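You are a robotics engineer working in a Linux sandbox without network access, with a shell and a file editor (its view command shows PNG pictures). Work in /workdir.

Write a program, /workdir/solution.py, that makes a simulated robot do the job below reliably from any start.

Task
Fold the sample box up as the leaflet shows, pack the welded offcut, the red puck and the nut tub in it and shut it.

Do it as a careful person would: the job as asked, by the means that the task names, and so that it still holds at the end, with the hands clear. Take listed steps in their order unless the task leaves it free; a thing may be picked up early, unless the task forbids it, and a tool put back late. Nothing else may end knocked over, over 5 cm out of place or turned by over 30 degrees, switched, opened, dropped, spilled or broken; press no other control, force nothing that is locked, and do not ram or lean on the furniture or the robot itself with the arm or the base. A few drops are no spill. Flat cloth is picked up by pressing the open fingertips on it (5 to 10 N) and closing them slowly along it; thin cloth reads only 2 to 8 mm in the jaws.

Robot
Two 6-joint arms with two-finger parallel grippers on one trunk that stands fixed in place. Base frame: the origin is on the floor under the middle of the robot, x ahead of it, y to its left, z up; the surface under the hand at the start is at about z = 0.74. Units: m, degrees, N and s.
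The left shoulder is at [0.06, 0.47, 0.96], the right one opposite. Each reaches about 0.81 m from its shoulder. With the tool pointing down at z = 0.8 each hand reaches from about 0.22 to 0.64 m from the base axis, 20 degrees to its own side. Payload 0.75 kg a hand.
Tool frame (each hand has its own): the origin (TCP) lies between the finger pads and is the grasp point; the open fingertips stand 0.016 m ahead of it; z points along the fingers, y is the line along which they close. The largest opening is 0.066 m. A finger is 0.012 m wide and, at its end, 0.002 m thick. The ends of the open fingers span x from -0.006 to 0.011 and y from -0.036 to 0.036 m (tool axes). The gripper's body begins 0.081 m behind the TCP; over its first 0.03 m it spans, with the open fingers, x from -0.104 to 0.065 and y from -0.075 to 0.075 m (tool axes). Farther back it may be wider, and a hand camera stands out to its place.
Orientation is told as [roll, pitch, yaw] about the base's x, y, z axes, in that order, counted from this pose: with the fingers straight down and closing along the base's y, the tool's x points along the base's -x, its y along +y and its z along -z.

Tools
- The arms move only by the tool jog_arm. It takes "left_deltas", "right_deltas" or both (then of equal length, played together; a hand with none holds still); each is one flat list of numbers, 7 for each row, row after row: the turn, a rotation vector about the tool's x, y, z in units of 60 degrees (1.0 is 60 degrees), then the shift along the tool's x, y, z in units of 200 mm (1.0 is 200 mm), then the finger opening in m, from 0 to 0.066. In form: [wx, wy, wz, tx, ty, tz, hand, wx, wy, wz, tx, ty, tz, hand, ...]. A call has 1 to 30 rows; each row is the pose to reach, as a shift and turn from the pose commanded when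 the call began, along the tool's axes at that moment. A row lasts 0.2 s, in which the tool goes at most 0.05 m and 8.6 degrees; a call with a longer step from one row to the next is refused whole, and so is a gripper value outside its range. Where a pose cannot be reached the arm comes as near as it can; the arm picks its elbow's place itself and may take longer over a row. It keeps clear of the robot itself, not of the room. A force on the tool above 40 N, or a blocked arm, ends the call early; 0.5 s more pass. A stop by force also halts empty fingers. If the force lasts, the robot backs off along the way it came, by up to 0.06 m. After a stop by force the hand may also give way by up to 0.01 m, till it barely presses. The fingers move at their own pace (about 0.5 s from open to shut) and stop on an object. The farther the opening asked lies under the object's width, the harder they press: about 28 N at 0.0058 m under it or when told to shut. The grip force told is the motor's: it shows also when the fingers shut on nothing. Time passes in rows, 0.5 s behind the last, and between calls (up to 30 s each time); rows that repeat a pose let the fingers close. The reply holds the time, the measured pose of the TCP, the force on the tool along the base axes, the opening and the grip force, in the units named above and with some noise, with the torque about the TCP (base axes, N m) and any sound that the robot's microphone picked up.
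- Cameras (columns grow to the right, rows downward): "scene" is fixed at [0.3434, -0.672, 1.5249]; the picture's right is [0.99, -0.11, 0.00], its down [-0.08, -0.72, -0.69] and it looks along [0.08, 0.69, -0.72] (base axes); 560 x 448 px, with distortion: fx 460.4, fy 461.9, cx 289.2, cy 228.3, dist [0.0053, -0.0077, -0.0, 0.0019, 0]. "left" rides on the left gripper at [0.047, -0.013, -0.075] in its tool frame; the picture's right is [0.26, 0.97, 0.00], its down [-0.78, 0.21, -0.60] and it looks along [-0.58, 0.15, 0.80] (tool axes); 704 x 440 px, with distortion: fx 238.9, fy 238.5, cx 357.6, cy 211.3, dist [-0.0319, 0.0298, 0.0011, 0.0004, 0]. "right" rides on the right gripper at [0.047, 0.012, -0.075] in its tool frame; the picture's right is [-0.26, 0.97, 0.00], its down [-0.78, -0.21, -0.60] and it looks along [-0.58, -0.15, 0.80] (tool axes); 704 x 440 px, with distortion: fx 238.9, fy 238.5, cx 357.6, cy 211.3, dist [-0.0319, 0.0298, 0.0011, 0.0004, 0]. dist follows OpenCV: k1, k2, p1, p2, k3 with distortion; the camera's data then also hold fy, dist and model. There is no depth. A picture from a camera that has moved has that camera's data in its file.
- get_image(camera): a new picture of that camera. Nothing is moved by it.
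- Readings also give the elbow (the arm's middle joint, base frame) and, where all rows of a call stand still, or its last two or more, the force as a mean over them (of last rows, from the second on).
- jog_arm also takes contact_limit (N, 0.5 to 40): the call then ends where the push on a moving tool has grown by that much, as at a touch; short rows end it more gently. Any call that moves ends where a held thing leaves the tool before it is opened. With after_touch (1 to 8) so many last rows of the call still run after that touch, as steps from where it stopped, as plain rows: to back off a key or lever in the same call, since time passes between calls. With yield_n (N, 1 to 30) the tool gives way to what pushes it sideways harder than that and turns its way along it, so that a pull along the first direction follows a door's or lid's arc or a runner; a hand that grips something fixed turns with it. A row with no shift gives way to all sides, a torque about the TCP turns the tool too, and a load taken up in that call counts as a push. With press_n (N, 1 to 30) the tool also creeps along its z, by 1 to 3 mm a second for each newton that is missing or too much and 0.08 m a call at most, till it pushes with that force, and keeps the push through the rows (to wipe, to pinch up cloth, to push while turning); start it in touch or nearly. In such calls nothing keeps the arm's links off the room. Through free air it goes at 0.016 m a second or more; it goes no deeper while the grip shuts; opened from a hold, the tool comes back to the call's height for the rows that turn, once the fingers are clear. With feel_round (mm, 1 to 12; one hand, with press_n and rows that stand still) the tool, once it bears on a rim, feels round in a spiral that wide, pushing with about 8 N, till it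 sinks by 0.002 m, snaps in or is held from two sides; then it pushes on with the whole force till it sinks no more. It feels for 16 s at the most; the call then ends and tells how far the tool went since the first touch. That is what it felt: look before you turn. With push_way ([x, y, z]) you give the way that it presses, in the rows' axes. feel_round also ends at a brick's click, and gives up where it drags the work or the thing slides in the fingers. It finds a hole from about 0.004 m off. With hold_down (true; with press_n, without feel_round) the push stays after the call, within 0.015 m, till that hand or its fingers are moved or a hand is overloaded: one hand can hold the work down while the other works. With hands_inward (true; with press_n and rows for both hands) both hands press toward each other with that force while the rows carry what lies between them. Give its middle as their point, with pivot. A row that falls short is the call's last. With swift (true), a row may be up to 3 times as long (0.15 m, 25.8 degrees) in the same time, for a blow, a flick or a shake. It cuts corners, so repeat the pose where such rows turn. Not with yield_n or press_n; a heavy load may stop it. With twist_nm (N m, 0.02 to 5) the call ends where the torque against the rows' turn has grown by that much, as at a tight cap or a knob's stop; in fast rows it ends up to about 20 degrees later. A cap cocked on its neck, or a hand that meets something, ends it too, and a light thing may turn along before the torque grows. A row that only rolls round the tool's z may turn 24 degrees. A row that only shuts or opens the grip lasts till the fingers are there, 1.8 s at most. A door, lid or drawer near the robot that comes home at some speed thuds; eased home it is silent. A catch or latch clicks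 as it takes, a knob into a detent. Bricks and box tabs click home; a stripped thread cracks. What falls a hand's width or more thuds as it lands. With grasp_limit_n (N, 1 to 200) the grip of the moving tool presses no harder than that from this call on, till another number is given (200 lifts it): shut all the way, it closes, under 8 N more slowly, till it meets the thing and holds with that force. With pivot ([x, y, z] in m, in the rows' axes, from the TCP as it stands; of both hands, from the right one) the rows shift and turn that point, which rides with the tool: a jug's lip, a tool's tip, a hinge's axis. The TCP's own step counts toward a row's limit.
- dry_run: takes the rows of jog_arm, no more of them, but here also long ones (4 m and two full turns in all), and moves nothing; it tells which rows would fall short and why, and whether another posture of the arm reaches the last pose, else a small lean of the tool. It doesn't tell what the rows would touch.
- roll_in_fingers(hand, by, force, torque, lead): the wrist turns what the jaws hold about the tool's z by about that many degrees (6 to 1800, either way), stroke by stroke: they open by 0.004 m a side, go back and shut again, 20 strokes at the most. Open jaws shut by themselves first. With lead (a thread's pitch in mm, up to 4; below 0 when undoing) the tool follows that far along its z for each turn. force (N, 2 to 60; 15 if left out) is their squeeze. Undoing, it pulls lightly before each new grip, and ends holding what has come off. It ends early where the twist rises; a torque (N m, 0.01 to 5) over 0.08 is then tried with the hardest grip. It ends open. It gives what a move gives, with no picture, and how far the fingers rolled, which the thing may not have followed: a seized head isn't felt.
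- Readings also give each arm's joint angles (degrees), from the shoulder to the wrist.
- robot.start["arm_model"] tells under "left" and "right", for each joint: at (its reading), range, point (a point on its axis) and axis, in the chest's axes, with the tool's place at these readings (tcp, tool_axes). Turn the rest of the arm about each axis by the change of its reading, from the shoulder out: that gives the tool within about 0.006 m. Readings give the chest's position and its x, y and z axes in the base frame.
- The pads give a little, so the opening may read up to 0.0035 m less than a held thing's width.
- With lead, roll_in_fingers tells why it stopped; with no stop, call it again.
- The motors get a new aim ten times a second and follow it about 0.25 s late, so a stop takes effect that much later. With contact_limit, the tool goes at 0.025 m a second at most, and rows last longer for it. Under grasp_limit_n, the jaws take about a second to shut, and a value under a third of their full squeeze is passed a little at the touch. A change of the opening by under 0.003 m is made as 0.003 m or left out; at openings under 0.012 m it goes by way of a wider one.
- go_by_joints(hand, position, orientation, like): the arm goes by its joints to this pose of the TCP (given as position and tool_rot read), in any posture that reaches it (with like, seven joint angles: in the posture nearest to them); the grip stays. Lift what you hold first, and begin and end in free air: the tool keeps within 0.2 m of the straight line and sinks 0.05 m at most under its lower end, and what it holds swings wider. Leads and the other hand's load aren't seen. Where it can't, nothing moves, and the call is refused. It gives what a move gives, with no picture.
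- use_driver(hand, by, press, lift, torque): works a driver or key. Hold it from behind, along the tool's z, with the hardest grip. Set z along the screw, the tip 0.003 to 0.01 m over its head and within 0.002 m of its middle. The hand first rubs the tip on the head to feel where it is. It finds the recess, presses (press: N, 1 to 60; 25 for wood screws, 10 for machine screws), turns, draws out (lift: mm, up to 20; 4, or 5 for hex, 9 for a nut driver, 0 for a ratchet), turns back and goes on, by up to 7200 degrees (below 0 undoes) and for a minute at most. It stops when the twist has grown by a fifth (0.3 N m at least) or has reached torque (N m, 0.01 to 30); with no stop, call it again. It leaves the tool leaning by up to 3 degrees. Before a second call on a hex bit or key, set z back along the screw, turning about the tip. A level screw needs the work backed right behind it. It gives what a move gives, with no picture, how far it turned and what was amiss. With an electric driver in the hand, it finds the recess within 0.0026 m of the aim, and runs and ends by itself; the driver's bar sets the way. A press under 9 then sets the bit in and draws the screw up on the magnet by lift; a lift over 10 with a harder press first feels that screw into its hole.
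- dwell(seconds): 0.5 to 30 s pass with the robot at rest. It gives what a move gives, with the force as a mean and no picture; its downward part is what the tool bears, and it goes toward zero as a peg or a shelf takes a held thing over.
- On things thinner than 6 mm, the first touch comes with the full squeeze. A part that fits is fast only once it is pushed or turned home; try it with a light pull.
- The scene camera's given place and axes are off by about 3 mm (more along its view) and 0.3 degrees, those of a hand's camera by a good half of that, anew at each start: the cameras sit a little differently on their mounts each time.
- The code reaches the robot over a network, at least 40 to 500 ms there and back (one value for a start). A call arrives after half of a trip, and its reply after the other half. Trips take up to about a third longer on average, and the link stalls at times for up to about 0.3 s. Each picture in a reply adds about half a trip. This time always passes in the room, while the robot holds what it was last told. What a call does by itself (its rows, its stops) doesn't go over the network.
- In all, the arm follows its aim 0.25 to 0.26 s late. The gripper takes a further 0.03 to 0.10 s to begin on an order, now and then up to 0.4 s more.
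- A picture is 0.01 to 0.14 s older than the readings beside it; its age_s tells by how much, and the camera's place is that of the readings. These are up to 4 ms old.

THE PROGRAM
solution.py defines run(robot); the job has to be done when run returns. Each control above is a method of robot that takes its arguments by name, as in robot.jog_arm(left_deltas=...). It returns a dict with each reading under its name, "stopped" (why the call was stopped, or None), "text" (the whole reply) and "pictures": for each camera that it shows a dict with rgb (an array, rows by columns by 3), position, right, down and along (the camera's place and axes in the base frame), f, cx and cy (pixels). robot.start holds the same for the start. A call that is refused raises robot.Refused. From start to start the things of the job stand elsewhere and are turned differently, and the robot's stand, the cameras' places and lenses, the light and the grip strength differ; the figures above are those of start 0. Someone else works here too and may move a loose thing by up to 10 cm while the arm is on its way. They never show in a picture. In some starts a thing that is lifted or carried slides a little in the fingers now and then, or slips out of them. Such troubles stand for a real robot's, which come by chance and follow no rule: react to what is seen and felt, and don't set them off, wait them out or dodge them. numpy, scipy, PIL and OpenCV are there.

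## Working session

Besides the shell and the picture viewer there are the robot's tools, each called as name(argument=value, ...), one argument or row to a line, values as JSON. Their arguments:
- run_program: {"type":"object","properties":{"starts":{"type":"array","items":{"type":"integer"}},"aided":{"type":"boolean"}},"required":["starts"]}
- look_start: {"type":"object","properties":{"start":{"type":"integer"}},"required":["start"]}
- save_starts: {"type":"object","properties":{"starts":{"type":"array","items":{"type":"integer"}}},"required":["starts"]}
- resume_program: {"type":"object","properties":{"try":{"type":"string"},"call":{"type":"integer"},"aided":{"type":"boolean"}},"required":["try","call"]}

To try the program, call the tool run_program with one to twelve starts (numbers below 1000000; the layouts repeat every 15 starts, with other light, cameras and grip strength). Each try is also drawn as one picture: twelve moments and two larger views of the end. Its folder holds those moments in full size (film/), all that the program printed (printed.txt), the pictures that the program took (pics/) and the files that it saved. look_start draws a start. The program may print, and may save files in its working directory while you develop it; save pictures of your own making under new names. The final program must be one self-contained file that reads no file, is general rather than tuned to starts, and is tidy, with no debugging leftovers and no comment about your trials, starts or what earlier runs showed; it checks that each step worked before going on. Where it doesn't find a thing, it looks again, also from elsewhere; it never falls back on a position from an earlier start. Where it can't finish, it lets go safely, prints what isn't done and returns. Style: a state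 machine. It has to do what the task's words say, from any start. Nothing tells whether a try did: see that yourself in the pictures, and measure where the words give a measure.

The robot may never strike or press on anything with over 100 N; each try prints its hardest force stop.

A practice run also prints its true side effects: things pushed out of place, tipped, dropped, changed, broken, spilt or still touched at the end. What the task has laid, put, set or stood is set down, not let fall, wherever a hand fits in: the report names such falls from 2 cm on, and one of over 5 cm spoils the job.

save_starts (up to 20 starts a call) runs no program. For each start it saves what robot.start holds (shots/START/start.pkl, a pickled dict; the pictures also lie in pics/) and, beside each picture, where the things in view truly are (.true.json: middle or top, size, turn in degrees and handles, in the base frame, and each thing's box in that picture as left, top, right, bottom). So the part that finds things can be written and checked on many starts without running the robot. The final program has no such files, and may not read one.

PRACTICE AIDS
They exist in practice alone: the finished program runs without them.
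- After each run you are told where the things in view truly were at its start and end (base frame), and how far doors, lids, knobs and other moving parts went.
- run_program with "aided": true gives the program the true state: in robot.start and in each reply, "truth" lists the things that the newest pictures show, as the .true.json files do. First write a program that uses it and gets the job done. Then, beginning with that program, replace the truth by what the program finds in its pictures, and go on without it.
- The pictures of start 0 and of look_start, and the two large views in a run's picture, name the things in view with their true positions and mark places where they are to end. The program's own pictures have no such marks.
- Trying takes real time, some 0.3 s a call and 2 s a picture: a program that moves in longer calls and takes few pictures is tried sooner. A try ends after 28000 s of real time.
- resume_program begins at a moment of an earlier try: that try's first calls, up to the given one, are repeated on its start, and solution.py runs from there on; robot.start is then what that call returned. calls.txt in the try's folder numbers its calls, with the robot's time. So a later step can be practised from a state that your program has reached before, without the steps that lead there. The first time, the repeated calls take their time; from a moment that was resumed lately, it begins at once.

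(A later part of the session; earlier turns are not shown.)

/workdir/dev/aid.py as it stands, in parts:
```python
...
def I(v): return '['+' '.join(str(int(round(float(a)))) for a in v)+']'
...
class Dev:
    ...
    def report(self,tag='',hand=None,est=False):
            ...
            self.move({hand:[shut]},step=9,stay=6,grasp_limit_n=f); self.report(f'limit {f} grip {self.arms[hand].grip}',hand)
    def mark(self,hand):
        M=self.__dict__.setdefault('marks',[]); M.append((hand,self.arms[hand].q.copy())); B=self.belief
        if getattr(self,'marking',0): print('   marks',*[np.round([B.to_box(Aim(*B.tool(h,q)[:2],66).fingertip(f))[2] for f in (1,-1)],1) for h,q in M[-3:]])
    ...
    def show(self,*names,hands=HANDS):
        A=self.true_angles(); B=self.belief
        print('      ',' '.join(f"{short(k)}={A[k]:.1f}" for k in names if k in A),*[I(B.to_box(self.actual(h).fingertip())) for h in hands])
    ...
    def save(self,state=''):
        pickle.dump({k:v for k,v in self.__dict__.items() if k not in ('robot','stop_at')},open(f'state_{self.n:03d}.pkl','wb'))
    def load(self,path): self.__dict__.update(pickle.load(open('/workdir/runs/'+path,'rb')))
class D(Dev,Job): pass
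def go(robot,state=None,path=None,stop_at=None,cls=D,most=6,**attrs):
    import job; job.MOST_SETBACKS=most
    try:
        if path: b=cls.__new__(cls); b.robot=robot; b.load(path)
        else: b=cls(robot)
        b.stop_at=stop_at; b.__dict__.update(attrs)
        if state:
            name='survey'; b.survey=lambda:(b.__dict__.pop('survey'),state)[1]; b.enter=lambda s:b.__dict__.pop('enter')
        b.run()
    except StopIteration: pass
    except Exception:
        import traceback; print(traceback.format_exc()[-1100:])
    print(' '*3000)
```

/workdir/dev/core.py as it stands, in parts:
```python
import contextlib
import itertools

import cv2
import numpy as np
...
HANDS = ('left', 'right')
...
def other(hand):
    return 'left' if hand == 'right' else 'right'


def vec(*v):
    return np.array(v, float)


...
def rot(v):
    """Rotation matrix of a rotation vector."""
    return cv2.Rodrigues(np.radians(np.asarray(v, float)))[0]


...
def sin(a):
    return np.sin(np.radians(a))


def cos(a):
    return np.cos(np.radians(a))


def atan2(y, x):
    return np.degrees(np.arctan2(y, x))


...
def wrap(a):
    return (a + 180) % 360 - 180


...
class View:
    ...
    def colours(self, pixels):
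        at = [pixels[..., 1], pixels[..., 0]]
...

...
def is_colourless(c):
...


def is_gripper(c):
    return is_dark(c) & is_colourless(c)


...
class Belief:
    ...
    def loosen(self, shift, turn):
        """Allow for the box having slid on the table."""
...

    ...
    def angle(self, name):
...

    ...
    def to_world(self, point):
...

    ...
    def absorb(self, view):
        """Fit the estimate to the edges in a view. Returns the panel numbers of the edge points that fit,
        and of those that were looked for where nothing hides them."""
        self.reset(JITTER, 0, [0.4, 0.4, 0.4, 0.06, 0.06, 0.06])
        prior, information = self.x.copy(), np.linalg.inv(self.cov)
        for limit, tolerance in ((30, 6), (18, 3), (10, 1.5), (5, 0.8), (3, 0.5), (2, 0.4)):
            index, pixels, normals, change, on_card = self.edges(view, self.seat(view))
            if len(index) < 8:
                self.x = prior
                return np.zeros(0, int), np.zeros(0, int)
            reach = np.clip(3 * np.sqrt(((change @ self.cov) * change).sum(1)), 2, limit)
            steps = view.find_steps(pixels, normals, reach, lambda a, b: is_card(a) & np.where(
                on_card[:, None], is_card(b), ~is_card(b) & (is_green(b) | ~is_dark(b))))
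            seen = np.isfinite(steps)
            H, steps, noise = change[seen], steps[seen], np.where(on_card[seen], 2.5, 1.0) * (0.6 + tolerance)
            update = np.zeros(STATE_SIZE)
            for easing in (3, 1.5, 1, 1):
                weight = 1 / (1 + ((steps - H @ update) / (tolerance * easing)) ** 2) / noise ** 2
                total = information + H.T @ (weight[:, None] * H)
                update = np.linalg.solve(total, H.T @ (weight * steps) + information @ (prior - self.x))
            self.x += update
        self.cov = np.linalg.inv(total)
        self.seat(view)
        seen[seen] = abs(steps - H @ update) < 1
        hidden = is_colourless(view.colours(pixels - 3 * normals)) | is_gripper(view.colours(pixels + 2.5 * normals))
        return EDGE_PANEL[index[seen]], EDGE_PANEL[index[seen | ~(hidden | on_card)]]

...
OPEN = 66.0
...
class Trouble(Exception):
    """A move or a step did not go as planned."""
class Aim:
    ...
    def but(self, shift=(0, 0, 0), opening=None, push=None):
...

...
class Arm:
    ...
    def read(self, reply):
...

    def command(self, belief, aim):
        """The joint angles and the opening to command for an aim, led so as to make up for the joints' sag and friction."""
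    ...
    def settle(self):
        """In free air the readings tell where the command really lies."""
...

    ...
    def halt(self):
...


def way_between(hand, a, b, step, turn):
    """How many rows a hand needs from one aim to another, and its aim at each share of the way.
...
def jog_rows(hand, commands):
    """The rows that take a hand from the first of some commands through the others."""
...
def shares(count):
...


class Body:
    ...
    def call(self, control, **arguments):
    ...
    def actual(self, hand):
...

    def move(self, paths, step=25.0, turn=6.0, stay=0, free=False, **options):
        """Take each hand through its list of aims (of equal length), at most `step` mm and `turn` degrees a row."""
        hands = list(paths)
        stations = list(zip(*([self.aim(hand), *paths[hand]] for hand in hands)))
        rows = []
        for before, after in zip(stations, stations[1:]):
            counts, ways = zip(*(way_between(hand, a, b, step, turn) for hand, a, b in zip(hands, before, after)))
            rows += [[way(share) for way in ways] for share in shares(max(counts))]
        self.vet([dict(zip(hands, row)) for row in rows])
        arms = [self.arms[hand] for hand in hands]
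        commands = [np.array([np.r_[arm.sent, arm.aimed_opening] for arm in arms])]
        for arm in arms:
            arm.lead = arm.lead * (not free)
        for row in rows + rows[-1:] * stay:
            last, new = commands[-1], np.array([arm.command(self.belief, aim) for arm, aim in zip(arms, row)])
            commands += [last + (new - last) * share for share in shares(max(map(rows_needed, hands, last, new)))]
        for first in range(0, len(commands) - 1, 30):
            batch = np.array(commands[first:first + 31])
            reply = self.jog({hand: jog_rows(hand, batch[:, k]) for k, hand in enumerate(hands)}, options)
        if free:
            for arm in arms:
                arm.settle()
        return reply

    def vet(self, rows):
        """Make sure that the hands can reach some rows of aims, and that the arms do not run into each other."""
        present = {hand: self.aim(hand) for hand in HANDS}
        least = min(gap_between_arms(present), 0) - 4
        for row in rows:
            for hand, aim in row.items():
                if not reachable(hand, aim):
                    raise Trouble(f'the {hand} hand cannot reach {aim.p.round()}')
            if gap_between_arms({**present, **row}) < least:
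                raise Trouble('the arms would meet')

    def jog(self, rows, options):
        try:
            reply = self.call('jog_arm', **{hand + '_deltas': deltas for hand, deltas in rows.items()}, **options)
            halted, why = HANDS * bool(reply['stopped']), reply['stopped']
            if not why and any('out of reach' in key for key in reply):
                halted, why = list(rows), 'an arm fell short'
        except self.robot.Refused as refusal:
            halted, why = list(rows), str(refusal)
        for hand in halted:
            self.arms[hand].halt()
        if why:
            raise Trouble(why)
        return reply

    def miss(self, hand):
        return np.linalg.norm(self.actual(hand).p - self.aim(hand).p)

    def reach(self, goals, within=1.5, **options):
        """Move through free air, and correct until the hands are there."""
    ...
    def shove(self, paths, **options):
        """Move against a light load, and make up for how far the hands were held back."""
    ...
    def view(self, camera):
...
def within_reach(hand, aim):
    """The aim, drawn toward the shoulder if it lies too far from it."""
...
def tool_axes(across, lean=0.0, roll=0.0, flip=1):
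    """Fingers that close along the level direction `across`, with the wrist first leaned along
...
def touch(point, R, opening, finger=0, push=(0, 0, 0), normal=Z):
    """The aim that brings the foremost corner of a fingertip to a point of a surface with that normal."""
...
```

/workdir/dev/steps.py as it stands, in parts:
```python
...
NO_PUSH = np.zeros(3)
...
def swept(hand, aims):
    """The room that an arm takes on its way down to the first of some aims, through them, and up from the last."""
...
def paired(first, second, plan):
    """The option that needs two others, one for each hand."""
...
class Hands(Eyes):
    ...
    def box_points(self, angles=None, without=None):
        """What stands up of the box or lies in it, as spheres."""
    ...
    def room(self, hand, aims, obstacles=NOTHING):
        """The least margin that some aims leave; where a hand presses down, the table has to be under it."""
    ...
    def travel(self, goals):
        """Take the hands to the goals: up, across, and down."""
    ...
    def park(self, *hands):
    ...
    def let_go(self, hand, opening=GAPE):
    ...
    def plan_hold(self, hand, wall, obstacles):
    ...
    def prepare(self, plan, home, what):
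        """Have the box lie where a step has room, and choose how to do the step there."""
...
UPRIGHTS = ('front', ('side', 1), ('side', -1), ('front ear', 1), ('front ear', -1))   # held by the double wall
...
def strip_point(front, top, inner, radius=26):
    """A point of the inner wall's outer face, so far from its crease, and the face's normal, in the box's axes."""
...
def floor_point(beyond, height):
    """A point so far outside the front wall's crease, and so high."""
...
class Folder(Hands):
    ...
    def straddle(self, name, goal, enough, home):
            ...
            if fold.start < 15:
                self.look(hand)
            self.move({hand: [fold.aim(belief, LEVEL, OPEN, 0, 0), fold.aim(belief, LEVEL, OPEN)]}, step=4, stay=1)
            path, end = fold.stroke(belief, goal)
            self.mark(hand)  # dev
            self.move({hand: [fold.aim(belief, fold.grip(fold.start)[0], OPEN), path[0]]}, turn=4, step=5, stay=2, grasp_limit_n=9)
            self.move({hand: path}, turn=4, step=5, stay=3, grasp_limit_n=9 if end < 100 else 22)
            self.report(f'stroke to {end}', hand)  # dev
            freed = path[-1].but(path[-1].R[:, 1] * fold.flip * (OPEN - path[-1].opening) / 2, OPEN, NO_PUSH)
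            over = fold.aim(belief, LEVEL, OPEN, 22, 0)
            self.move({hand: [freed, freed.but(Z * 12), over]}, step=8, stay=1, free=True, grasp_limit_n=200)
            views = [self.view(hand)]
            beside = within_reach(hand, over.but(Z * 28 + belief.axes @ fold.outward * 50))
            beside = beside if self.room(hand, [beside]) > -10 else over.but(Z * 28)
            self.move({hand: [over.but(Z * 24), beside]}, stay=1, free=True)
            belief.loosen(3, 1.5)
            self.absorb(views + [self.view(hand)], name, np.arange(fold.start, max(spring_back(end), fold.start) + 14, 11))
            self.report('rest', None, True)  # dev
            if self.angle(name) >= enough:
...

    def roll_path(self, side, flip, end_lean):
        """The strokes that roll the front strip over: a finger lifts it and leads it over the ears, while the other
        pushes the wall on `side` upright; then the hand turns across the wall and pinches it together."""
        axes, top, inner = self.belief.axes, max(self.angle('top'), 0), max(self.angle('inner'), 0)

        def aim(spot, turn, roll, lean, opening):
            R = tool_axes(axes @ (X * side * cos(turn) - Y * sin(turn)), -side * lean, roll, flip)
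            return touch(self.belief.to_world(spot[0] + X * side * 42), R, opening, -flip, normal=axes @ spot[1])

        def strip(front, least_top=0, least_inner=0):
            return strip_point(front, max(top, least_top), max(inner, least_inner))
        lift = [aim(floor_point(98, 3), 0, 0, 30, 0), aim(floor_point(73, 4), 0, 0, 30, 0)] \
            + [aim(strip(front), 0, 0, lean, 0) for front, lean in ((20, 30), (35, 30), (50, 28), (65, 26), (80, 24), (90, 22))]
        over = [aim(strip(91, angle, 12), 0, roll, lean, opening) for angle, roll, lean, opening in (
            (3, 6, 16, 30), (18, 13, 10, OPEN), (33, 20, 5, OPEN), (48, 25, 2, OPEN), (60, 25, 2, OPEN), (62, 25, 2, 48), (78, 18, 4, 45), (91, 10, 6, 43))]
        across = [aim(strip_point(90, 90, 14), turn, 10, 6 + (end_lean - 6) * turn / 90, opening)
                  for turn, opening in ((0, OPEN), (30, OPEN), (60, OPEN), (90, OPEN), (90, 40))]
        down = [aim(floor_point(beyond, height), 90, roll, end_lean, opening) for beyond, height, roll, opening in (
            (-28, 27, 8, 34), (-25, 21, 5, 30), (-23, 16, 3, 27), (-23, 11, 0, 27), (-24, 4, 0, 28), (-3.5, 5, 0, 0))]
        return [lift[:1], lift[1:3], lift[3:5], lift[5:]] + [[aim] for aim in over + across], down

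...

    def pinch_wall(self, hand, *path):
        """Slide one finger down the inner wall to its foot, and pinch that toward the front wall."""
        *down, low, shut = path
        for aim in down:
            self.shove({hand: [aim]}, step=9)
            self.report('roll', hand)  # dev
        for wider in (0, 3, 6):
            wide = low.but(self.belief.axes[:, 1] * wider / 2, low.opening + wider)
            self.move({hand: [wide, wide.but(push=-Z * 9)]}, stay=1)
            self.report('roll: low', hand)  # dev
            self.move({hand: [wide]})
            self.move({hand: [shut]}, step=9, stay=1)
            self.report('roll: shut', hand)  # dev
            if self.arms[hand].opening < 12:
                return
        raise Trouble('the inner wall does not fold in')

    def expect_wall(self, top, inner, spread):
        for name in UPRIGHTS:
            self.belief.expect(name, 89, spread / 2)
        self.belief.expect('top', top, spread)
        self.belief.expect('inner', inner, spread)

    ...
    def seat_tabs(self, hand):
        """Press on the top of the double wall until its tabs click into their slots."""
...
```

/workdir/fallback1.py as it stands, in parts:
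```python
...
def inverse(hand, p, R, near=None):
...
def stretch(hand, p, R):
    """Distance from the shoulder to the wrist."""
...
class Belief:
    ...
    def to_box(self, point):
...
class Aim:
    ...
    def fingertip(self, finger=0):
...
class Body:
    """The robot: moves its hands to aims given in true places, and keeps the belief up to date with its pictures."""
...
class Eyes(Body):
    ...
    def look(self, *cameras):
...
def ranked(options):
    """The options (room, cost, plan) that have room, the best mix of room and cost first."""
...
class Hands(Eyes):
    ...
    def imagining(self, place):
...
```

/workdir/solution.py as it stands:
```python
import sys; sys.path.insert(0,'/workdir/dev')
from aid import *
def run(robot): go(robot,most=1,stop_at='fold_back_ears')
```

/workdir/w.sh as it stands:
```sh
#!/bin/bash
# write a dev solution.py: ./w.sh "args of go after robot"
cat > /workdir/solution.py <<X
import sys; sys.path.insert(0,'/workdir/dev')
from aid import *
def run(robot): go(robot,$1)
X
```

View /tmp/m.png

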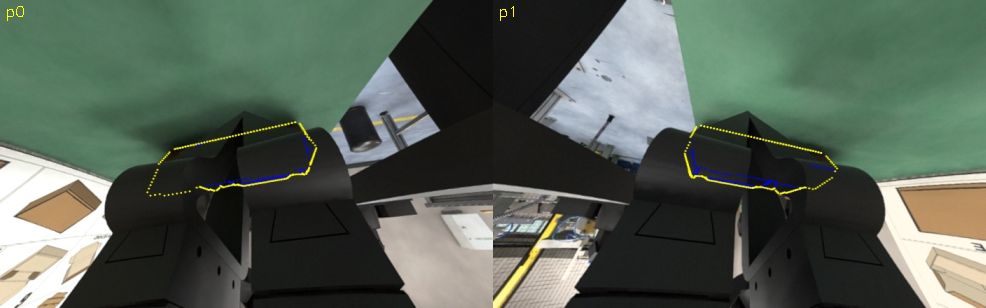

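```bash
cd /workdir; cp dev/steps.py dev/steps_v3.py; cp dev/core.py dev/core_v3.py; grep -n "= self.move\|= self.jog\|return self.move" dev/*.py | grep -v "_v\|old"; cat dev/mock.py; python3 - <<'X'
import re
p='dev/core.py'; s=open(p).read()
a=s.index("    def move(self, paths"); b=s.index("    def vet(self, rows)")
s=s[:a]+'''    def move(self, paths, step=25.0, turn=6.0, stay=0, free=False, **options):
        """Take each hand through its list of aims (of equal length), at most `step` mm and `turn` degrees a row.
        Work on the card is taken up again after a stop; a stop in free air is trouble."""
        present = {hand: self.aim(hand) for hand in HANDS}
        at_work = 'contact_limit' not in options and (not free or any(present[hand].push.any() for hand in paths))
        rows = self.rows_through([dict(zip(paths, aims)) for aims in zip(*paths.values())], step, turn)
        self.vet(rows)
        for hand in paths:
            self.arms[hand].lead *= not free
        for chances in (2, 1, 0):
            done, stop = self.play(rows + rows[-1:] * stay, options)
            if not stop:
                break
            if not (chances and at_work):
                raise Trouble(stop)
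            rows = self.rows_through([{**present, **row} for row in rows[done:] or rows[-1:]], step, turn)
        for hand in paths if free else ():
            self.arms[hand].settle()

    def rows_through(self, stations, step, turn):
        stations, rows = [{hand: self.aim(hand) for hand in stations[0]}, *stations], []
        for before, after in zip(stations, stations[1:]):
            counts, ways = zip(*(way_between(hand, before[hand], after[hand], step, turn) for hand in after))
            rows += [{hand: way(share) for hand, way in zip(after, ways)} for share in shares(max(counts))]
        return rows

'''+s[b:]
a=s.index("    def jog(self, rows, options)"); b=s.index("    def miss(self, hand)")
s=s[:a]+'''    def play(self, rows, options):
        """Send rows of aims to the robot. Returns how many of them were done, and why it stopped, if it did."""
        hands = list(rows[0])
        commands, numbers = [np.array([np.r_[self.arms[hand].sent, self.arms[hand].aimed_opening] for hand in hands])], [0]
        for number, row in enumerate(rows):
            last, new = commands[-1], np.array([self.arms[hand].command(self.belief, row[hand]) for hand in hands])
            for share in shares(max(map(rows_needed, hands, last, new))):
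                commands.append(last + (new - last) * share)
                numbers.append(number)
        for first in range(0, len(commands) - 1, 30):
            batch = np.array(commands[first:first + 31])
            stop = self.jog({hand: jog_rows(hand, batch[:, k]) for k, hand in enumerate(hands)}, options)
            if stop:
                told = re.search(r'in row (\\d+)', stop)
                return numbers[first + min(int(told[1]) if told else 1, len(batch) - 1)], stop
        return len(rows), None

    def jog(self, rows, options):
        """Returns why the robot stopped the move, if it did; both arms then rest where they are."""
        try:
            reply = self.call('jog_arm', **{hand + '_deltas': deltas for hand, deltas in rows.items()}, **options)
            fault = 'an arm fell short' if not reply['stopped'] and any('out of reach' in key for key in reply) else None
        except self.robot.Refused as refusal:
            fault = str(refusal)
        for hand in rows if fault else HANDS if reply['stopped'] else ():
            self.arms[hand].halt()
        if fault:
            raise Trouble(fault)
        return reply['stopped']

'''+s[b:]
s=s.replace("import itertools\n","import itertools\nimport re\n",1)
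s=s.replace("""        hidden = is_colourless(view.colours(pixels - 3 * normals)) | is_gripper(view.colours(pixels + 2.5 * normals))
""","""        within = view.colours(pixels - 3 * normals)
        hidden = is_colourless(within) | (within.max(-1) < 45) | is_gripper(view.colours(pixels + 2.5 * normals))
""")
open(p,'w').write(s)

p='dev/steps.py'; s=open(p).read()
a=s.index("    def roll_path(self, side, flip, end_lean)"); b=s.index("    def pinch_wall(self")
s=s[:a]+'''    def roll_path(self, side, flip, end_lean, front, top, inner):
        """The strokes that roll the front strip over from its angles at rest. One finger lifts it and leads it over the ears.
        The other pushes the wall on `side` upright, whose ear would be in the way, and then goes round to the front wall."""
        axes, near = self.belief.axes, max(16 - 0.2 * inner, 3)

        def aim(spot, x, turn, roll, lean, opening, force=0):
            R = tool_axes(axes @ (X * side * cos(turn) - Y * sin(turn)), -side * lean, roll, flip)
            return touch(self.belief.to_world(spot[0] + X * side * x), R, opening, -flip, -Z * force, axes @ spot[1])

        def both(angle, x, lean, second, radius=near, force=0):
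            spot = strip_point(91, max(angle, top), max(inner, 8), radius)
            way = vec(*second) - spot[0] - X * x
            return aim(spot, x, atan2(-way[1], way[0]), atan2(-way[2], np.hypot(*way[:2])), lean, min(np.linalg.norm(way), OPEN), force)
        radius = near + 10 * (top + inner < 25)
        spots = [floor_point(98, 3), floor_point(73, 4)] if front < 25 else [strip_point(front - 20, top, inner, radius)]
        spots += [strip_point(angle, top, inner, radius) for angle in (20, 35, 50, 65, 80, 90) if angle > front - 5]
        lift = [aim(spot, 48, 0, 0, min(30, 22 + 2 * (len(spots) - 1 - k)), 0) for k, spot in enumerate(spots)]
        spread = [both(4, 50, 20, (104, -64, 27))]
        over = [both(*station) for station in (
            (4, 50, 20, (102, -40, 27)), (6, 32, 20, (83, -40, 27)), (20, 32, 14, (83, -38, 27)), (35, 32, 8, (83, -36, 27)),
            (50, 32, 4, (83, -34, 27)), (65, 32, 2, (83, -32, 26)), (80, 32, 2, (83, -32, 25)), (93, 32, 4, (83, -32, 24), 0.8 * near),
            (93, 32, 4, (83, -32, 24), 0.8 * near, 12))]
        across = [aim(strip_point(90, 92, max(inner, 12), near + 2), x, turn, 10, 6 + (end_lean - 6) * turn / 90, opening)
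                  for x, turn, opening in ((36, 0, OPEN), (40, 30, OPEN), (42, 60, OPEN), (42, 90, OPEN), (42, 90, near + 18))]
        down = [aim(floor_point(beyond, height), 42, 90, roll, end_lean, opening) for beyond, height, roll, opening in (
            (-26, 27, 8, 32), (-25, 21, 5, 30), (-23, 16, 3, 27), (-23, 11, 0, 27), (-24, 4, 0, 28), (-3.5, 5, 0, 0))]
        return lift[0], [lift[k:k + 2] for k in range(1, len(lift), 2)] + [spread], [[aim] for aim in over + across], down

    def plan_roll(self, side, rests):
        for hand, flip, end_lean in itertools.product(HANDS, (1, -1), (10, 0, -10, -20, -30)):
            first, lift, over, down = self.roll_path(side, flip, end_lean, *rests)
            aims = sum(lift + over, [first]) + down
            roll = self.room(hand, aims), 0.2 * abs(end_lean)
            if roll[0] > 0:
                taken = np.r_[self.box_points({('side', -side): 90}), swept(hand, aims[::2])]
                for hold in self.plan_hold(other(hand), ('side', -side), taken)[:2]:
                    yield paired(roll, hold, (hand, flip, end_lean, hold[2]))

    def roll_front(self, side, home):
        rests = [max(self.angle(name), 0) for name in ('front', 'top', 'inner')]
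        hand, flip, end_lean, hold = self.prepare(lambda: self.plan_roll(side, rests), home, 'roll the front wall')
        self.save()  # dev
        self.roll_now(side, hand, flip, end_lean, hold, rests)  # dev

    def roll_now(self, side, hand, flip, end_lean, hold, rests):  # dev
        def path():
            return self.roll_path(side, flip, end_lean, *rests)
        self.park(hand)
        self.hold(other(hand), ('side', -side), hold)
        self.travel({hand: within_reach(hand, path()[0].but(Z * 40, OPEN))})
        self.look(hand)
        self.reach({hand: path()[0]}, within=2, step=15)
        for stage, (top, inner) in enumerate(((max(rests[1], 6), max(rests[2], 5)), (92, max(rests[2], 22))), 1):
            self.track(other(hand), True)  # dev
            for stroke in path()[stage]:
                self.shove({hand: stroke}, step=9)
                self.report('roll', hand)  # dev
                self.track(other(hand))  # dev
            self.expect_wall(top, inner, 6, UPRIGHTS if stage > 1 else ('front', ('front ear', 1), ('front ear', -1)))
            self.belief.loosen(5, 2)
            with contextlib.suppress(Trouble):
                self.look(other(hand), hand)
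            self.report('mid', None, True)  # dev
        self.show('front', 'top', 'inner')  # dev
        self.pinch_wall(hand, *path()[3])
        self.seat_tabs(hand)
        self.let_go(other(hand))
        self.belief.loosen(3, 2)
        self.look(hand, other(hand))
        self.report('rolled', None, True)  # dev

'''+s[b:]
s=s.replace("""    def expect_wall(self, top, inner, spread):
        for name in UPRIGHTS:""","""    def expect_wall(self, top, inner, spread, upright=UPRIGHTS):
        for name in upright:""")
s=s.replace("""            freed = path[-1].but(path[-1].R[:, 1] * fold.flip * (OPEN - path[-1].opening) / 2, OPEN, NO_PUSH)
""","""            away = path[-1].R[:, 1] * fold.flip
            eased, freed = path[-1].but(away * 5, push=NO_PUSH), path[-1].but(away * (OPEN - path[-1].opening) / 2 + Z * 2, OPEN, NO_PUSH)
""").replace("self.move({hand: [freed, freed.but(Z * 12), over]}","self.move({hand: [eased, freed, freed.but(Z * 10), over]}")
open(p,'w').write(s)

p='dev/aid.py'; s=open(p).read()
s=s.replace("""    def mark(self,hand):""","""    def track(self,hand,start=False):
        t=self.T.get('sample box'); a=self.actual(hand)
        if not t: return
        now=(a.p,atan2(a.R[1,1],a.R[0,1]),1000*np.array(t['centre']),t['yaw'])
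        if start: self.t0=now; return
        p,y,c,h=self.t0; turn=wrap(now[1]-y); pred=now[0]+rot(Z*turn)@(c-p)
        if getattr(self,'tracking',0): print('      moved',I([*((now[2]-c)@self.belief.axes)[:2],now[3]-h]),'holder says',I([*((pred-c)@self.belief.axes)[:2],turn]),'F',I(self.arms[other(hand)].force),I(self.arms[hand].force))
    def mark(self,hand):""")
open(p,'w').write(s)
X
cd dev; time python3 mock.py 3 7 2>&1 | grep -i "roll\|Error\|Not done\|folded" | head -20
```

```text
dev/core.py:715:            reply = self.jog({hand: jog_rows(hand, batch[:, k]) for k, hand in enumerate(hands)}, options)
"""kinematic stand-in: no physics; the belief's expectations are taken as true"""
import sys,pickle,time,json; sys.path.insert(0,'/workdir/dev')
from aid import *
class R0:
    class Refused(Exception): pass
    def __init__(s,k): s.start=pickle.load(open(f'/workdir/shots/{k}/start.pkl','rb'))
class M(D):
    t=0; rows=0
    def call(self,control,**kw):
        self.n+=1
        if control=='jog_arm':
            self.now+=0.9+0.2*max(len(v)//7 for k,v in kw.items() if k.endswith('deltas'))
            for a in self.arms.values(): a.q=a.resting.copy(); a.opening=max(a.aimed_opening,1.8) if not 31<a.aimed_opening<35 else a.aimed_opening+7
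        return {'stopped':None}
    def vet(self,rows):
        P={h:self.aim(h) for h in HANDS}; g=min(gap_between_arms({**P,**r}) for r in rows)
        if g<5: print(f'!!gap{g:.0f}',end=' ')
        D.vet(self,rows)
    def view(self,c): self.now+=.3
    def absorb(self,views,name=None,guesses=()):
        if name:
            g=list(guesses); v={'front ear':-6 if g[0]<0 else 74,'back ear':-6 if g[0]<0 else 92}.get(kind(name)) if len(g) in (5,7) and g[1]-g[0]==14 else None
            self.belief.expect(name,v if v is not None else {'back':44,'lid':min(max(g),92)}.get(name,max(g)-5),1)
    def seat_tabs(self,*a): self.clicks=2; D.seat_tabs(self,*a)
    def sight(self,item,hand,pose): self.note(item,pose); return pose
    def slippage(self,*a): return np.zeros(3)
    def report(self,*a,**k): pass
    def show(self,*a,**k): pass
    def save(self,*a): pass
    def enter(self,state):
        if state=='recover': print('   FAIL'); raise StopIteration
        if self.loud: D.enter(self,state)
    def report_items(self): pass
    def tell(self,what,room,cost,plan):
        if self.loud: D.tell(self,what,room,cost,plan)
        else:
            P=self.__dict__.setdefault('seen',[None]); at=I(self.belief.x[PLACE])
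            if what!='move the box':
              if room<14: print(at,what.replace(' the ','_').replace(' ',''),f'{room:.0f}',end=';'); P[0]=at
            elif room<10: print(f' carry {room:.0f}',end=';')
    def find_everything(self):
        k=self.k; self.overview(*LOOKOUTS[0])
        self.belief.reset(PLACE,np.load('/workdir/dev/true_start_pose.npy')[k],[3,3,1])
        st=self.robot.start; V=[View(st['pictures'][c]) for c in ('scene',*HANDS)]
        self.table=Table(V); T={}
        for c in ('scene',*HANDS): T.update({t['name']:t for t in json.load(open(f'/workdir/shots/{k}/pics/000_{c}.true.json'))['things']})
        for it in self.items:
            t=T.get(it.name,dict(centre=[.4,.31],yaw=0)); it.pose=vec(*(1000*np.array(t['centre'][:2])),TABLE,t['yaw'])
        self.take_stock(); print(k,'edge',[round(400-self.table.margin((400,y))) for y in (-100,100)],'leaf',round(self.table.leaflet[:,0,0].min()),end=' ')
if __name__=='__main__':
    ks=[int(a) for a in sys.argv[1:]]
    for k in ks:
        M.k=k; M.loud=len(ks)==1; t=time.process_time(); b=M(R0(k))
        try: b.run()
        except StopIteration: pass
        print(f'   t={b.now:.0f} n={b.n} cpu={time.process_time()-t:.0f}')
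3 edge [225, 225] leaf 645 [378 -15 -14] foldanear 4;[378 -15 -14] fold_frontear 4;[405 -45 28] bend_side 14;[415 37 -2] roll_frontwall 13;[405 -40 25] fold_flap 13;[410 -20 -22] pack_box 14;[410 -20 -22] pack_weldedoffcut 14;The box is folded, packed and shut.
7 edge [281, 280] leaf 615 [460 15 -164] foldanear 10;[460 15 -164] fold_frontear 10;[405 45 -208] bend_side 14;[415 -37 -178] roll_frontwall 13;[405 40 -205] fold_flap 13;[410 20 -158] pack_box 13;[410 20 -158] pack_nuttub 13;The box is folded, packed and shut.
real	0m55.289s
user	0m54.465s
sys	0m0.145s
```

```bash
cd /workdir; cat > /tmp/a.py <<'X'
import sys; sys.path.insert(0,'/workdir/dev')
from aid import *
b=D.__new__(D); b.load('077_start59/state_313.pkl')
for place in [(415,12,8),(415,25,8),(425,25,8),(415,37,-2),(425,30,15)]:
  with b.imagining(vec(*place)):
    print(place, [ (round(o[0]),round(o[1]),o[2][:3]) for o in ranked(b.plan_roll(-1,(9,0,0)))[:2]])
    first,lift,over,down=b.roll_path(-1,1,-10,9,0,0)
    aims=sum(lift+over,[first])+down
    print('   ',[round(b.room('right',[a])) for a in aims])
    if place==(415,12,8):
        for a in aims[7:19]: print('      ',I(inverse('right',a.p,a.R)),round(stretch('right',a.p,a.R)),round(a.opening),I(b.belief.to_box(a.fingertip(-1))),I(b.belief.to_box(a.fingertip(1))))
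X
python3 /tmp/a.py
```

```text
(415, 12, 8) []
    [46, 45, 47, 50, 52, 52, 50, 49, -9, 24, 33, 43, 44, 41, 38, 37, 37, 37, 39, 41, 42, 43, 41, 38, 36, 34, 31, 30, 31]
       [46 34 89 24 46 -68] 471 0 [-48 -65 71] [-48 -65 71]
       [57 27 116 -98 3 41] 371 64 [-50 -60 62] [-104 -68 28]
       [65 31 108 -67 25 37] 404 64 [-50 -60 62] [-102 -44 28]
       [63 33 105 -66 24 33] 413 63 [-32 -59 62] [-83 -44 28]
       [64 34 100 -53 30 18] 432 62 [-32 -53 61] [-83 -41 29]
       [64 36 94 -42 36 6] 453 60 [-32 -47 59] [-83 -38 29]
       [64 38 89 -33 41 -5] 472 57 [-32 -42 54] [-83 -35 29]
       [63 40 85 -27 45 -12] 486 56 [-32 -38 48] [-83 -32 27]
       [61 41 82 -19 46 -20] 493 54 [-32 -36 42] [-83 -32 25]
       [60 42 82 -14 47 -22] 496 53 [-32 -39 38] [-83 -32 25]
       [60 42 82 -14 47 -22] 496 53 [-32 -39 38] [-83 -32 25]
       [58 40 84 -5 45 -37] 489 66 [-36 -34 37] [-101 -34 26]
(415, 25, 8) []
    [45, 43, 46, 48, 50, 50, 48, 46, -8, 24, 35, 43, 42, 39, 36, 34, 34, 34, 36, 38, 40, 41, 39, 36, 33, 31, 28, 27, 29]
(425, 25, 8) []
    [44, 42, 44, 47, 48, 48, 47, 45, -9, 34, 34, 44, 41, 38, 34, 33, 32, 32, 35, 37, 39, 39, 37, 34, 32, 30, 27, 26, 27]
(415, 37, -2) [(13, 5, ('right', 1, 0)), (13, 5, ('right', 1, 0))]
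    [36, 36, 39, 42, 47, 52, 50, 47, 14, 13, 30, 34, 34, 31, 28, 27, 27, 27, 31, 34, 36, 39, 36, 32, 29, 27, 24, 22, 24]
(425, 30, 15) []
    [38, 36, 39, 41, 43, 43, 42, 41, -9, 22, 21, 34, 43, 39, 36, 34, 33, 33, 35, 37, 38, 32, 36, 33, 31, 29, 27, 25, 27]
```

```bash
cd /workdir; python3 - <<'X'
p='dev/steps.py'; s=open(p).read()
s=s.replace("spread = [both(4, 50, 20, (104, -64, 27))]","spread = [both(4, 50, 6, (104, -64, 27))]")
s=s.replace("(4, 50, 20, (102, -40, 27)), (6, 32, 20, (83, -40, 27)), (20, 32, 14, (83, -38, 27)), (35, 32, 8, (83, -36, 27)),","(4, 50, 8, (102, -40, 27)), (6, 32, 8, (83, -40, 27)), (20, 32, 8, (83, -38, 27)), (35, 32, 6, (83, -36, 27)),")
open(p,'w').write(s)
X
python3 /tmp/a.py
```

```text
(415, 12, 8) [(23, 7, ('right', 1, 0)), (22, 7, ('right', 1, 0))]
    [46, 45, 47, 50, 52, 52, 50, 49, 30, 26, 43, 44, 43, 41, 38, 37, 37, 37, 39, 41, 42, 43, 41, 38, 36, 34, 31, 30, 31]
       [46 34 89 24 46 -68] 471 0 [-48 -65 71] [-48 -65 71]
       [63 30 108 -53 23 1] 401 64 [-50 -60 62] [-104 -68 28]
       [68 36 97 -47 41 19] 445 64 [-50 -60 62] [-102 -44 28]
       [66 37 94 -47 41 16] 454 63 [-32 -59 62] [-83 -44 28]
       [65 37 95 -46 38 13] 452 62 [-32 -53 62] [-83 -41 29]
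       [65 37 93 -41 39 5] 460 60 [-32 -47 59] [-83 -38 29]
       [64 38 89 -33 41 -5] 472 57 [-32 -42 54] [-83 -35 29]
       [63 40 85 -27 45 -12] 486 56 [-32 -38 48] [-83 -32 27]
       [61 41 82 -19 46 -20] 493 54 [-32 -36 42] [-83 -32 25]
       [60 42 82 -14 47 -22] 496 53 [-32 -39 38] [-83 -32 25]
       [60 42 82 -14 47 -22] 496 53 [-32 -39 38] [-83 -32 25]
       [58 40 84 -5 45 -37] 489 66 [-36 -34 37] [-101 -34 26]
(415, 25, 8) [(25, 9, ('right', 1, -10)), (24, 9, ('right', 1, -10))]
    [45, 43, 46, 48, 50, 50, 48, 46, 32, 26, 41, 42, 41, 39, 36, 34, 34, 34, 36, 38, 40, 41, 39, 36, 33, 31, 28, 27, 29]
(425, 25, 8) [(23, 8, ('right', 1, -20)), (23, 8, ('right', 1, -10))]
    [44, 42, 44, 47, 48, 48, 47, 45, 32, 36, 40, 41, 40, 38, 34, 33, 32, 32, 35, 37, 39, 39, 37, 34, 32, 30, 27, 26, 27]
(415, 37, -2) [(17, 7, ('right', 1, 0)), (17, 7, ('right', 1, 0))]
    [36, 36, 39, 42, 47, 52, 50, 47, 18, 19, 33, 34, 32, 31, 28, 27, 27, 27, 31, 34, 36, 39, 36, 32, 29, 27, 24, 22, 24]
(425, 30, 15) [(17, 2, ('right', 1, 0)), (21, 6, ('right', 1, -10))]
    [38, 36, 39, 41, 43, 43, 42, 41, 21, 44, 42, 43, 41, 39, 36, 34, 33, 33, 35, 37, 38, 32, 36, 33, 31, 29, 27, 25, 27]
```

```bash
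cd /workdir; python3 - <<'X'
p='dev/steps.py'; s=open(p).read()
s=s.replace("spread = [both(4, 50, 6, (104, -64, 27))]","spread = [aim(strip_point(90, top, inner, (near + radius) / 2), 49, 0, 15, 14, 32), both(4, 50, 6, (104, -64, 27))]")
open(p,'w').write(s)
p='dev/aid.py'; s=open(p).read()
s=s.replace("""        if path: b=cls""","""        if path and '/' not in path:
            d=path+'_'+os.getcwd().split('_')[-1]; n=re.search(rf'== {state} n=(\\d+)',open(f'/workdir/runs/{d}/printed.txt').read())[1]; path=f'{d}/state_{int(n):03d}.pkl'
        if path: b=cls""")
open(p,'w').write(s)
X
./w.sh "'roll_front_wall','077',most=0,stop_at='fold_back_ears',tracking=1"
```

```text
(no output)
```

resume_program(
  try="077_start54",
  call=363,
  aided=true,
)

```text
start 54: the program ran to its end; ended at 846 s after 98 calls; force stops 1, the hardest at 41 N; side effects: none; picture: runs/078_start54/film.png
truly, at the start (base frame, m): sample box middle [0.453, 0.092, 0.741], turned -162.0 degrees; welded offcut middle [0.422, -0.229, 0.751], turned -126.0 degrees; sample box inside top [0.454, 0.091, 0.743], turned -162.0 degrees; red puck middle [0.487, -0.407, 0.75], turned -43.0 degrees; nut tub middle [0.321, 0.301, 0.753], turned 2.0 degrees; sample box wall top middle [0.422, 0.187, 0.741], turned to -0.0 degrees (shut 90.0, open 0.0); sample box inner wall middle [0.415, 0.208, 0.741], turned to 0.0 degrees (shut 90.0, open 0.0); sample box front wall middle [0.429, 0.166, 0.741], turned to -0.0 degrees (shut 90.0, open 0.0); sample box right front ear middle [0.331, 0.135, 0.741], turned to -0.0 degrees (shut 90.0, open 0.0); sample box right side middle [0.356, 0.06, 0.741], turned to 0.0 degrees (shut 90.0, open 0.0); sample box left front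 ear middle [0.526, 0.199, 0.741], turned to 0.0 degrees (shut 90.0, open 0.0); sample box left side middle [0.551, 0.125, 0.741], turned to 0.0 degrees (shut 90.0, open 0.0); sample box back wall middle [0.478, 0.019, 0.741], turned to -0.0 degrees (shut 90.0, open 0.0); sample box right back ear middle [0.38, -0.013, 0.741], turned to 0.0 degrees (shut 90.0, open 0.0); sample box right lid wing middle [0.413, -0.082, 0.741], turned to 0.0 degrees (shut 90.0, open 0.0); sample box left back ear middle [0.574, 0.051, 0.741], turned to 0.0 degrees (shut 90.0, open 0.0)
truly, at the end (base frame, m): sample box middle [0.413, -0.012, 0.742], turned 173.0 degrees; welded offcut middle [0.46, -0.299, 0.751], turned -130.0 degrees; sample box inside top [0.413, -0.014, 0.743], turned 173.0 degrees; red puck middle [0.487, -0.407, 0.75], turned -43.0 degrees; nut tub middle [0.321, 0.301, 0.753], turned 2.0 degrees; sample box lid flap middle [0.386, -0.229, 0.742], turned to 0.1 degrees (shut 90.0, open 0.0); sample box right lid wing middle [0.302, -0.152, 0.744], turned to 9.2 degrees (shut 90.0, open 0.0); sample box lid middle [0.395, -0.162, 0.742], turned to -0.0 degrees (shut 90.0, open 0.0); sample box left lid wing middle [0.486, -0.176, 0.744], turned to 8.7 degrees (shut 90.0, open 0.0); sample box right back ear middle [0.315, -0.077, 0.759], turned to 0.4 degrees (shut 90.0, open 0.0); sample box back wall middle [0.404, -0.09, 0.742], turned to 0.0 degrees (shut 90.0, open 0.0); sample box wall top middle [0.425, 0.08, 0.76], turned to 56.8 degrees (shut 90.0, open 0.0); sample box inner wall middle [0.424, 0.067, 0.775], turned to 59.1 degrees (shut 90.0, open 0.0); sample box right front ear middle [0.353, 0.056, 0.766], turned to 79.3 degrees (shut 90.0,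 open 0.0); sample box left back ear middle [0.493, -0.1, 0.759], turned to 0.3 degrees (shut 90.0, open 0.0); sample box front wall middle [0.423, 0.063, 0.749], turned to 23.9 degrees (shut 90.0, open 0.0)
truly, parts that move: sample box wall top turns from 90 (shut) to 0 (open) degrees: -0 at the start, -1 to 98.5 on the way, 56.8 at the end; sample box inner wall turns from 90 (shut) to 0 (open) degrees: 0 at the start, -1 to 110.2 on the way, 59.1 at the end; sample box front wall turns from 90 (shut) to 0 (open) degrees: -0 at the start, -0 to 91.7 on the way, 23.9 at the end; sample box right front ear turns from 90 (shut) to 0 (open) degrees: -0 at the start, -38 to 154.9 on the way, 79.3 at the end; sample box right side turns from 90 (shut) to 0 (open) degrees: 0 at the start, -2 to 138.9 on the way, 70.8 at the end; sample box left front ear turns from 90 (shut) to 0 (open) degrees: 0 at the start, 0 to 165.7 on the way, 84.9 at the end; sample box left side turns from 90 (shut) to 0 (open) degrees: 0 at the start, 0 to 133.9 on the way, 69.4 at the end; sample box back wall turns from 90 (shut) to 0 (open) degrees: -0 at the start, -5.9 to 13 on the way, 0 at the end
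```

resume_program(
  try="077_start59",
  call=313,
  aided=true,
)

```text
start 59: the program ran to its end; ended at 766 s after 90 calls; force stops 0; side effects: none; picture: runs/079_start59/film.png
truly, at the start (base frame, m): sample box middle [0.405, -0.04, 0.741], turned -19.0 degrees; welded offcut middle [0.337, -0.244, 0.751], turned 103.0 degrees; sample box inside top [0.406, -0.039, 0.743], turned -19.0 degrees; red puck middle [0.446, -0.245, 0.75], turned 137.0 degrees; nut tub middle [0.442, 0.289, 0.753], turned -36.0 degrees; sample box left lid wing middle [0.368, 0.134, 0.741], turned to 0.0 degrees (shut 90.0, open 0.0); sample box lid middle [0.455, 0.101, 0.741], turned to -0.0 degrees (shut 90.0, open 0.0); sample box lid flap middle [0.478, 0.165, 0.741], turned to 0.0 degrees (shut 90.0, open 0.0); sample box left back ear middle [0.334, 0.066, 0.741], turned to 0.0 degrees (shut 90.0, open 0.0); sample box back wall middle [0.431, 0.033, 0.741], turned to -0.0 degrees (shut 90.0, open 0.0); sample box right lid wing middle [0.544, 0.073, 0.741], turned to 0.0 degrees (shut 90.0, open 0.0); sample box left side middle [0.308, -0.006, 0.741], turned to 0.0 degrees (shut 90.0, open 0.0); sample box right back ear middle [0.527, -0.002, 0.741], turned to 0.0 degrees (shut 90.0, open 0.0); sample box inner wall middle [0.365, -0.155, 0.741], turned to 0.0 degrees (shut 90.0, open 0.0); sample box right side middle [0.502, -0.075, 0.741], turned to 0.0 degrees (shut 90.0, open 0.0); sample box wall top middle [0.372, -0.134, 0.741], turned to -0.0 degrees (shut 90.0, open 0.0)
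truly, at the end (base frame, m): sample box middle [0.423, 0.016, 0.741], turned 8.0 degrees; welded offcut middle [0.337, -0.244, 0.751], turned 103.0 degrees; sample box inside top [0.423, 0.018, 0.743], turned 8.0 degrees; red puck middle [0.446, -0.245, 0.75], turned 137.0 degrees; nut tub middle [0.442, 0.289, 0.753], turned -36.0 degrees; sample box right side middle [0.506, 0.028, 0.76], turned to 90.0 degrees (shut 90.0, open 0.0); sample box right back ear middle [0.495, 0.104, 0.76], turned to -0.4 degrees (shut 90.0, open 0.0); sample box wall top middle [0.431, -0.04, 0.779], turned to 80.8 degrees (shut 90.0, open 0.0); sample box inner wall middle [0.43, -0.036, 0.761], turned to 97.9 degrees (shut 90.0, open 0.0); sample box front wall middle [0.431, -0.043, 0.76], turned to 89.2 degrees (shut 90.0, open 0.0); sample box right front ear middle [0.491, -0.031, 0.76], turned to 89.5 degrees (shut 90.0, open 0.0); sample box back wall middle [0.412, 0.093, 0.742], turned to 0.0 degrees (shut 90.0, open 0.0); sample box left side middle [0.339, 0.004, 0.76], turned to 88.1 degrees (shut 90.0, open 0.0); sample box right lid wing middle [0.493, 0.18, 0.743], turned to 8.4 degrees (shut 90.0, open 0.0); sample box lid middle [0.402, 0.165, 0.742], turned to -0.0 degrees (shut 90.0, open 0.0); sample box left back ear middle [0.328, 0.08, 0.76], turned to 0.1 degrees (shut 90.0, open 0.0)
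truly, parts that move: sample box left lid wing turns from 90 (shut) to 0 (open) degrees: 0 at the start, 0 to 47.6 on the way, 10.1 at the end; sample box lid turns from 90 (shut) to 0 (open) degrees: -0 at the start, -0.1 to 5.5 on the way, -0 at the end; sample box lid flap turns from 90 (shut) to 0 (open) degrees: 0 at the start, 0 to 0.1 on the way, 0.1 at the end; sample box left back ear turns from 90 (shut) to 0 (open) degrees: 0 at the start, -8.2 to 0.6 on the way, 0.1 at the end; sample box back wall turns from 90 (shut) to 0 (open) degrees: -0 at the start, -5.2 to 13.4 on the way, 0 at the end; sample box right lid wing turns from 90 (shut) to 0 (open) degrees: 0 at the start, 0 to 41.2 on the way, 8.4 at the end; sample box left side turns from 90 (shut) to 0 (open) degrees: 0 at the start, -2 to 138.4 on the way, 88.1 at the end; sample box right back ear turns from 90 (shut) to 0 (open) degrees: 0 at the start, -5 to 6.3 on the way, -0.4 at the end
```

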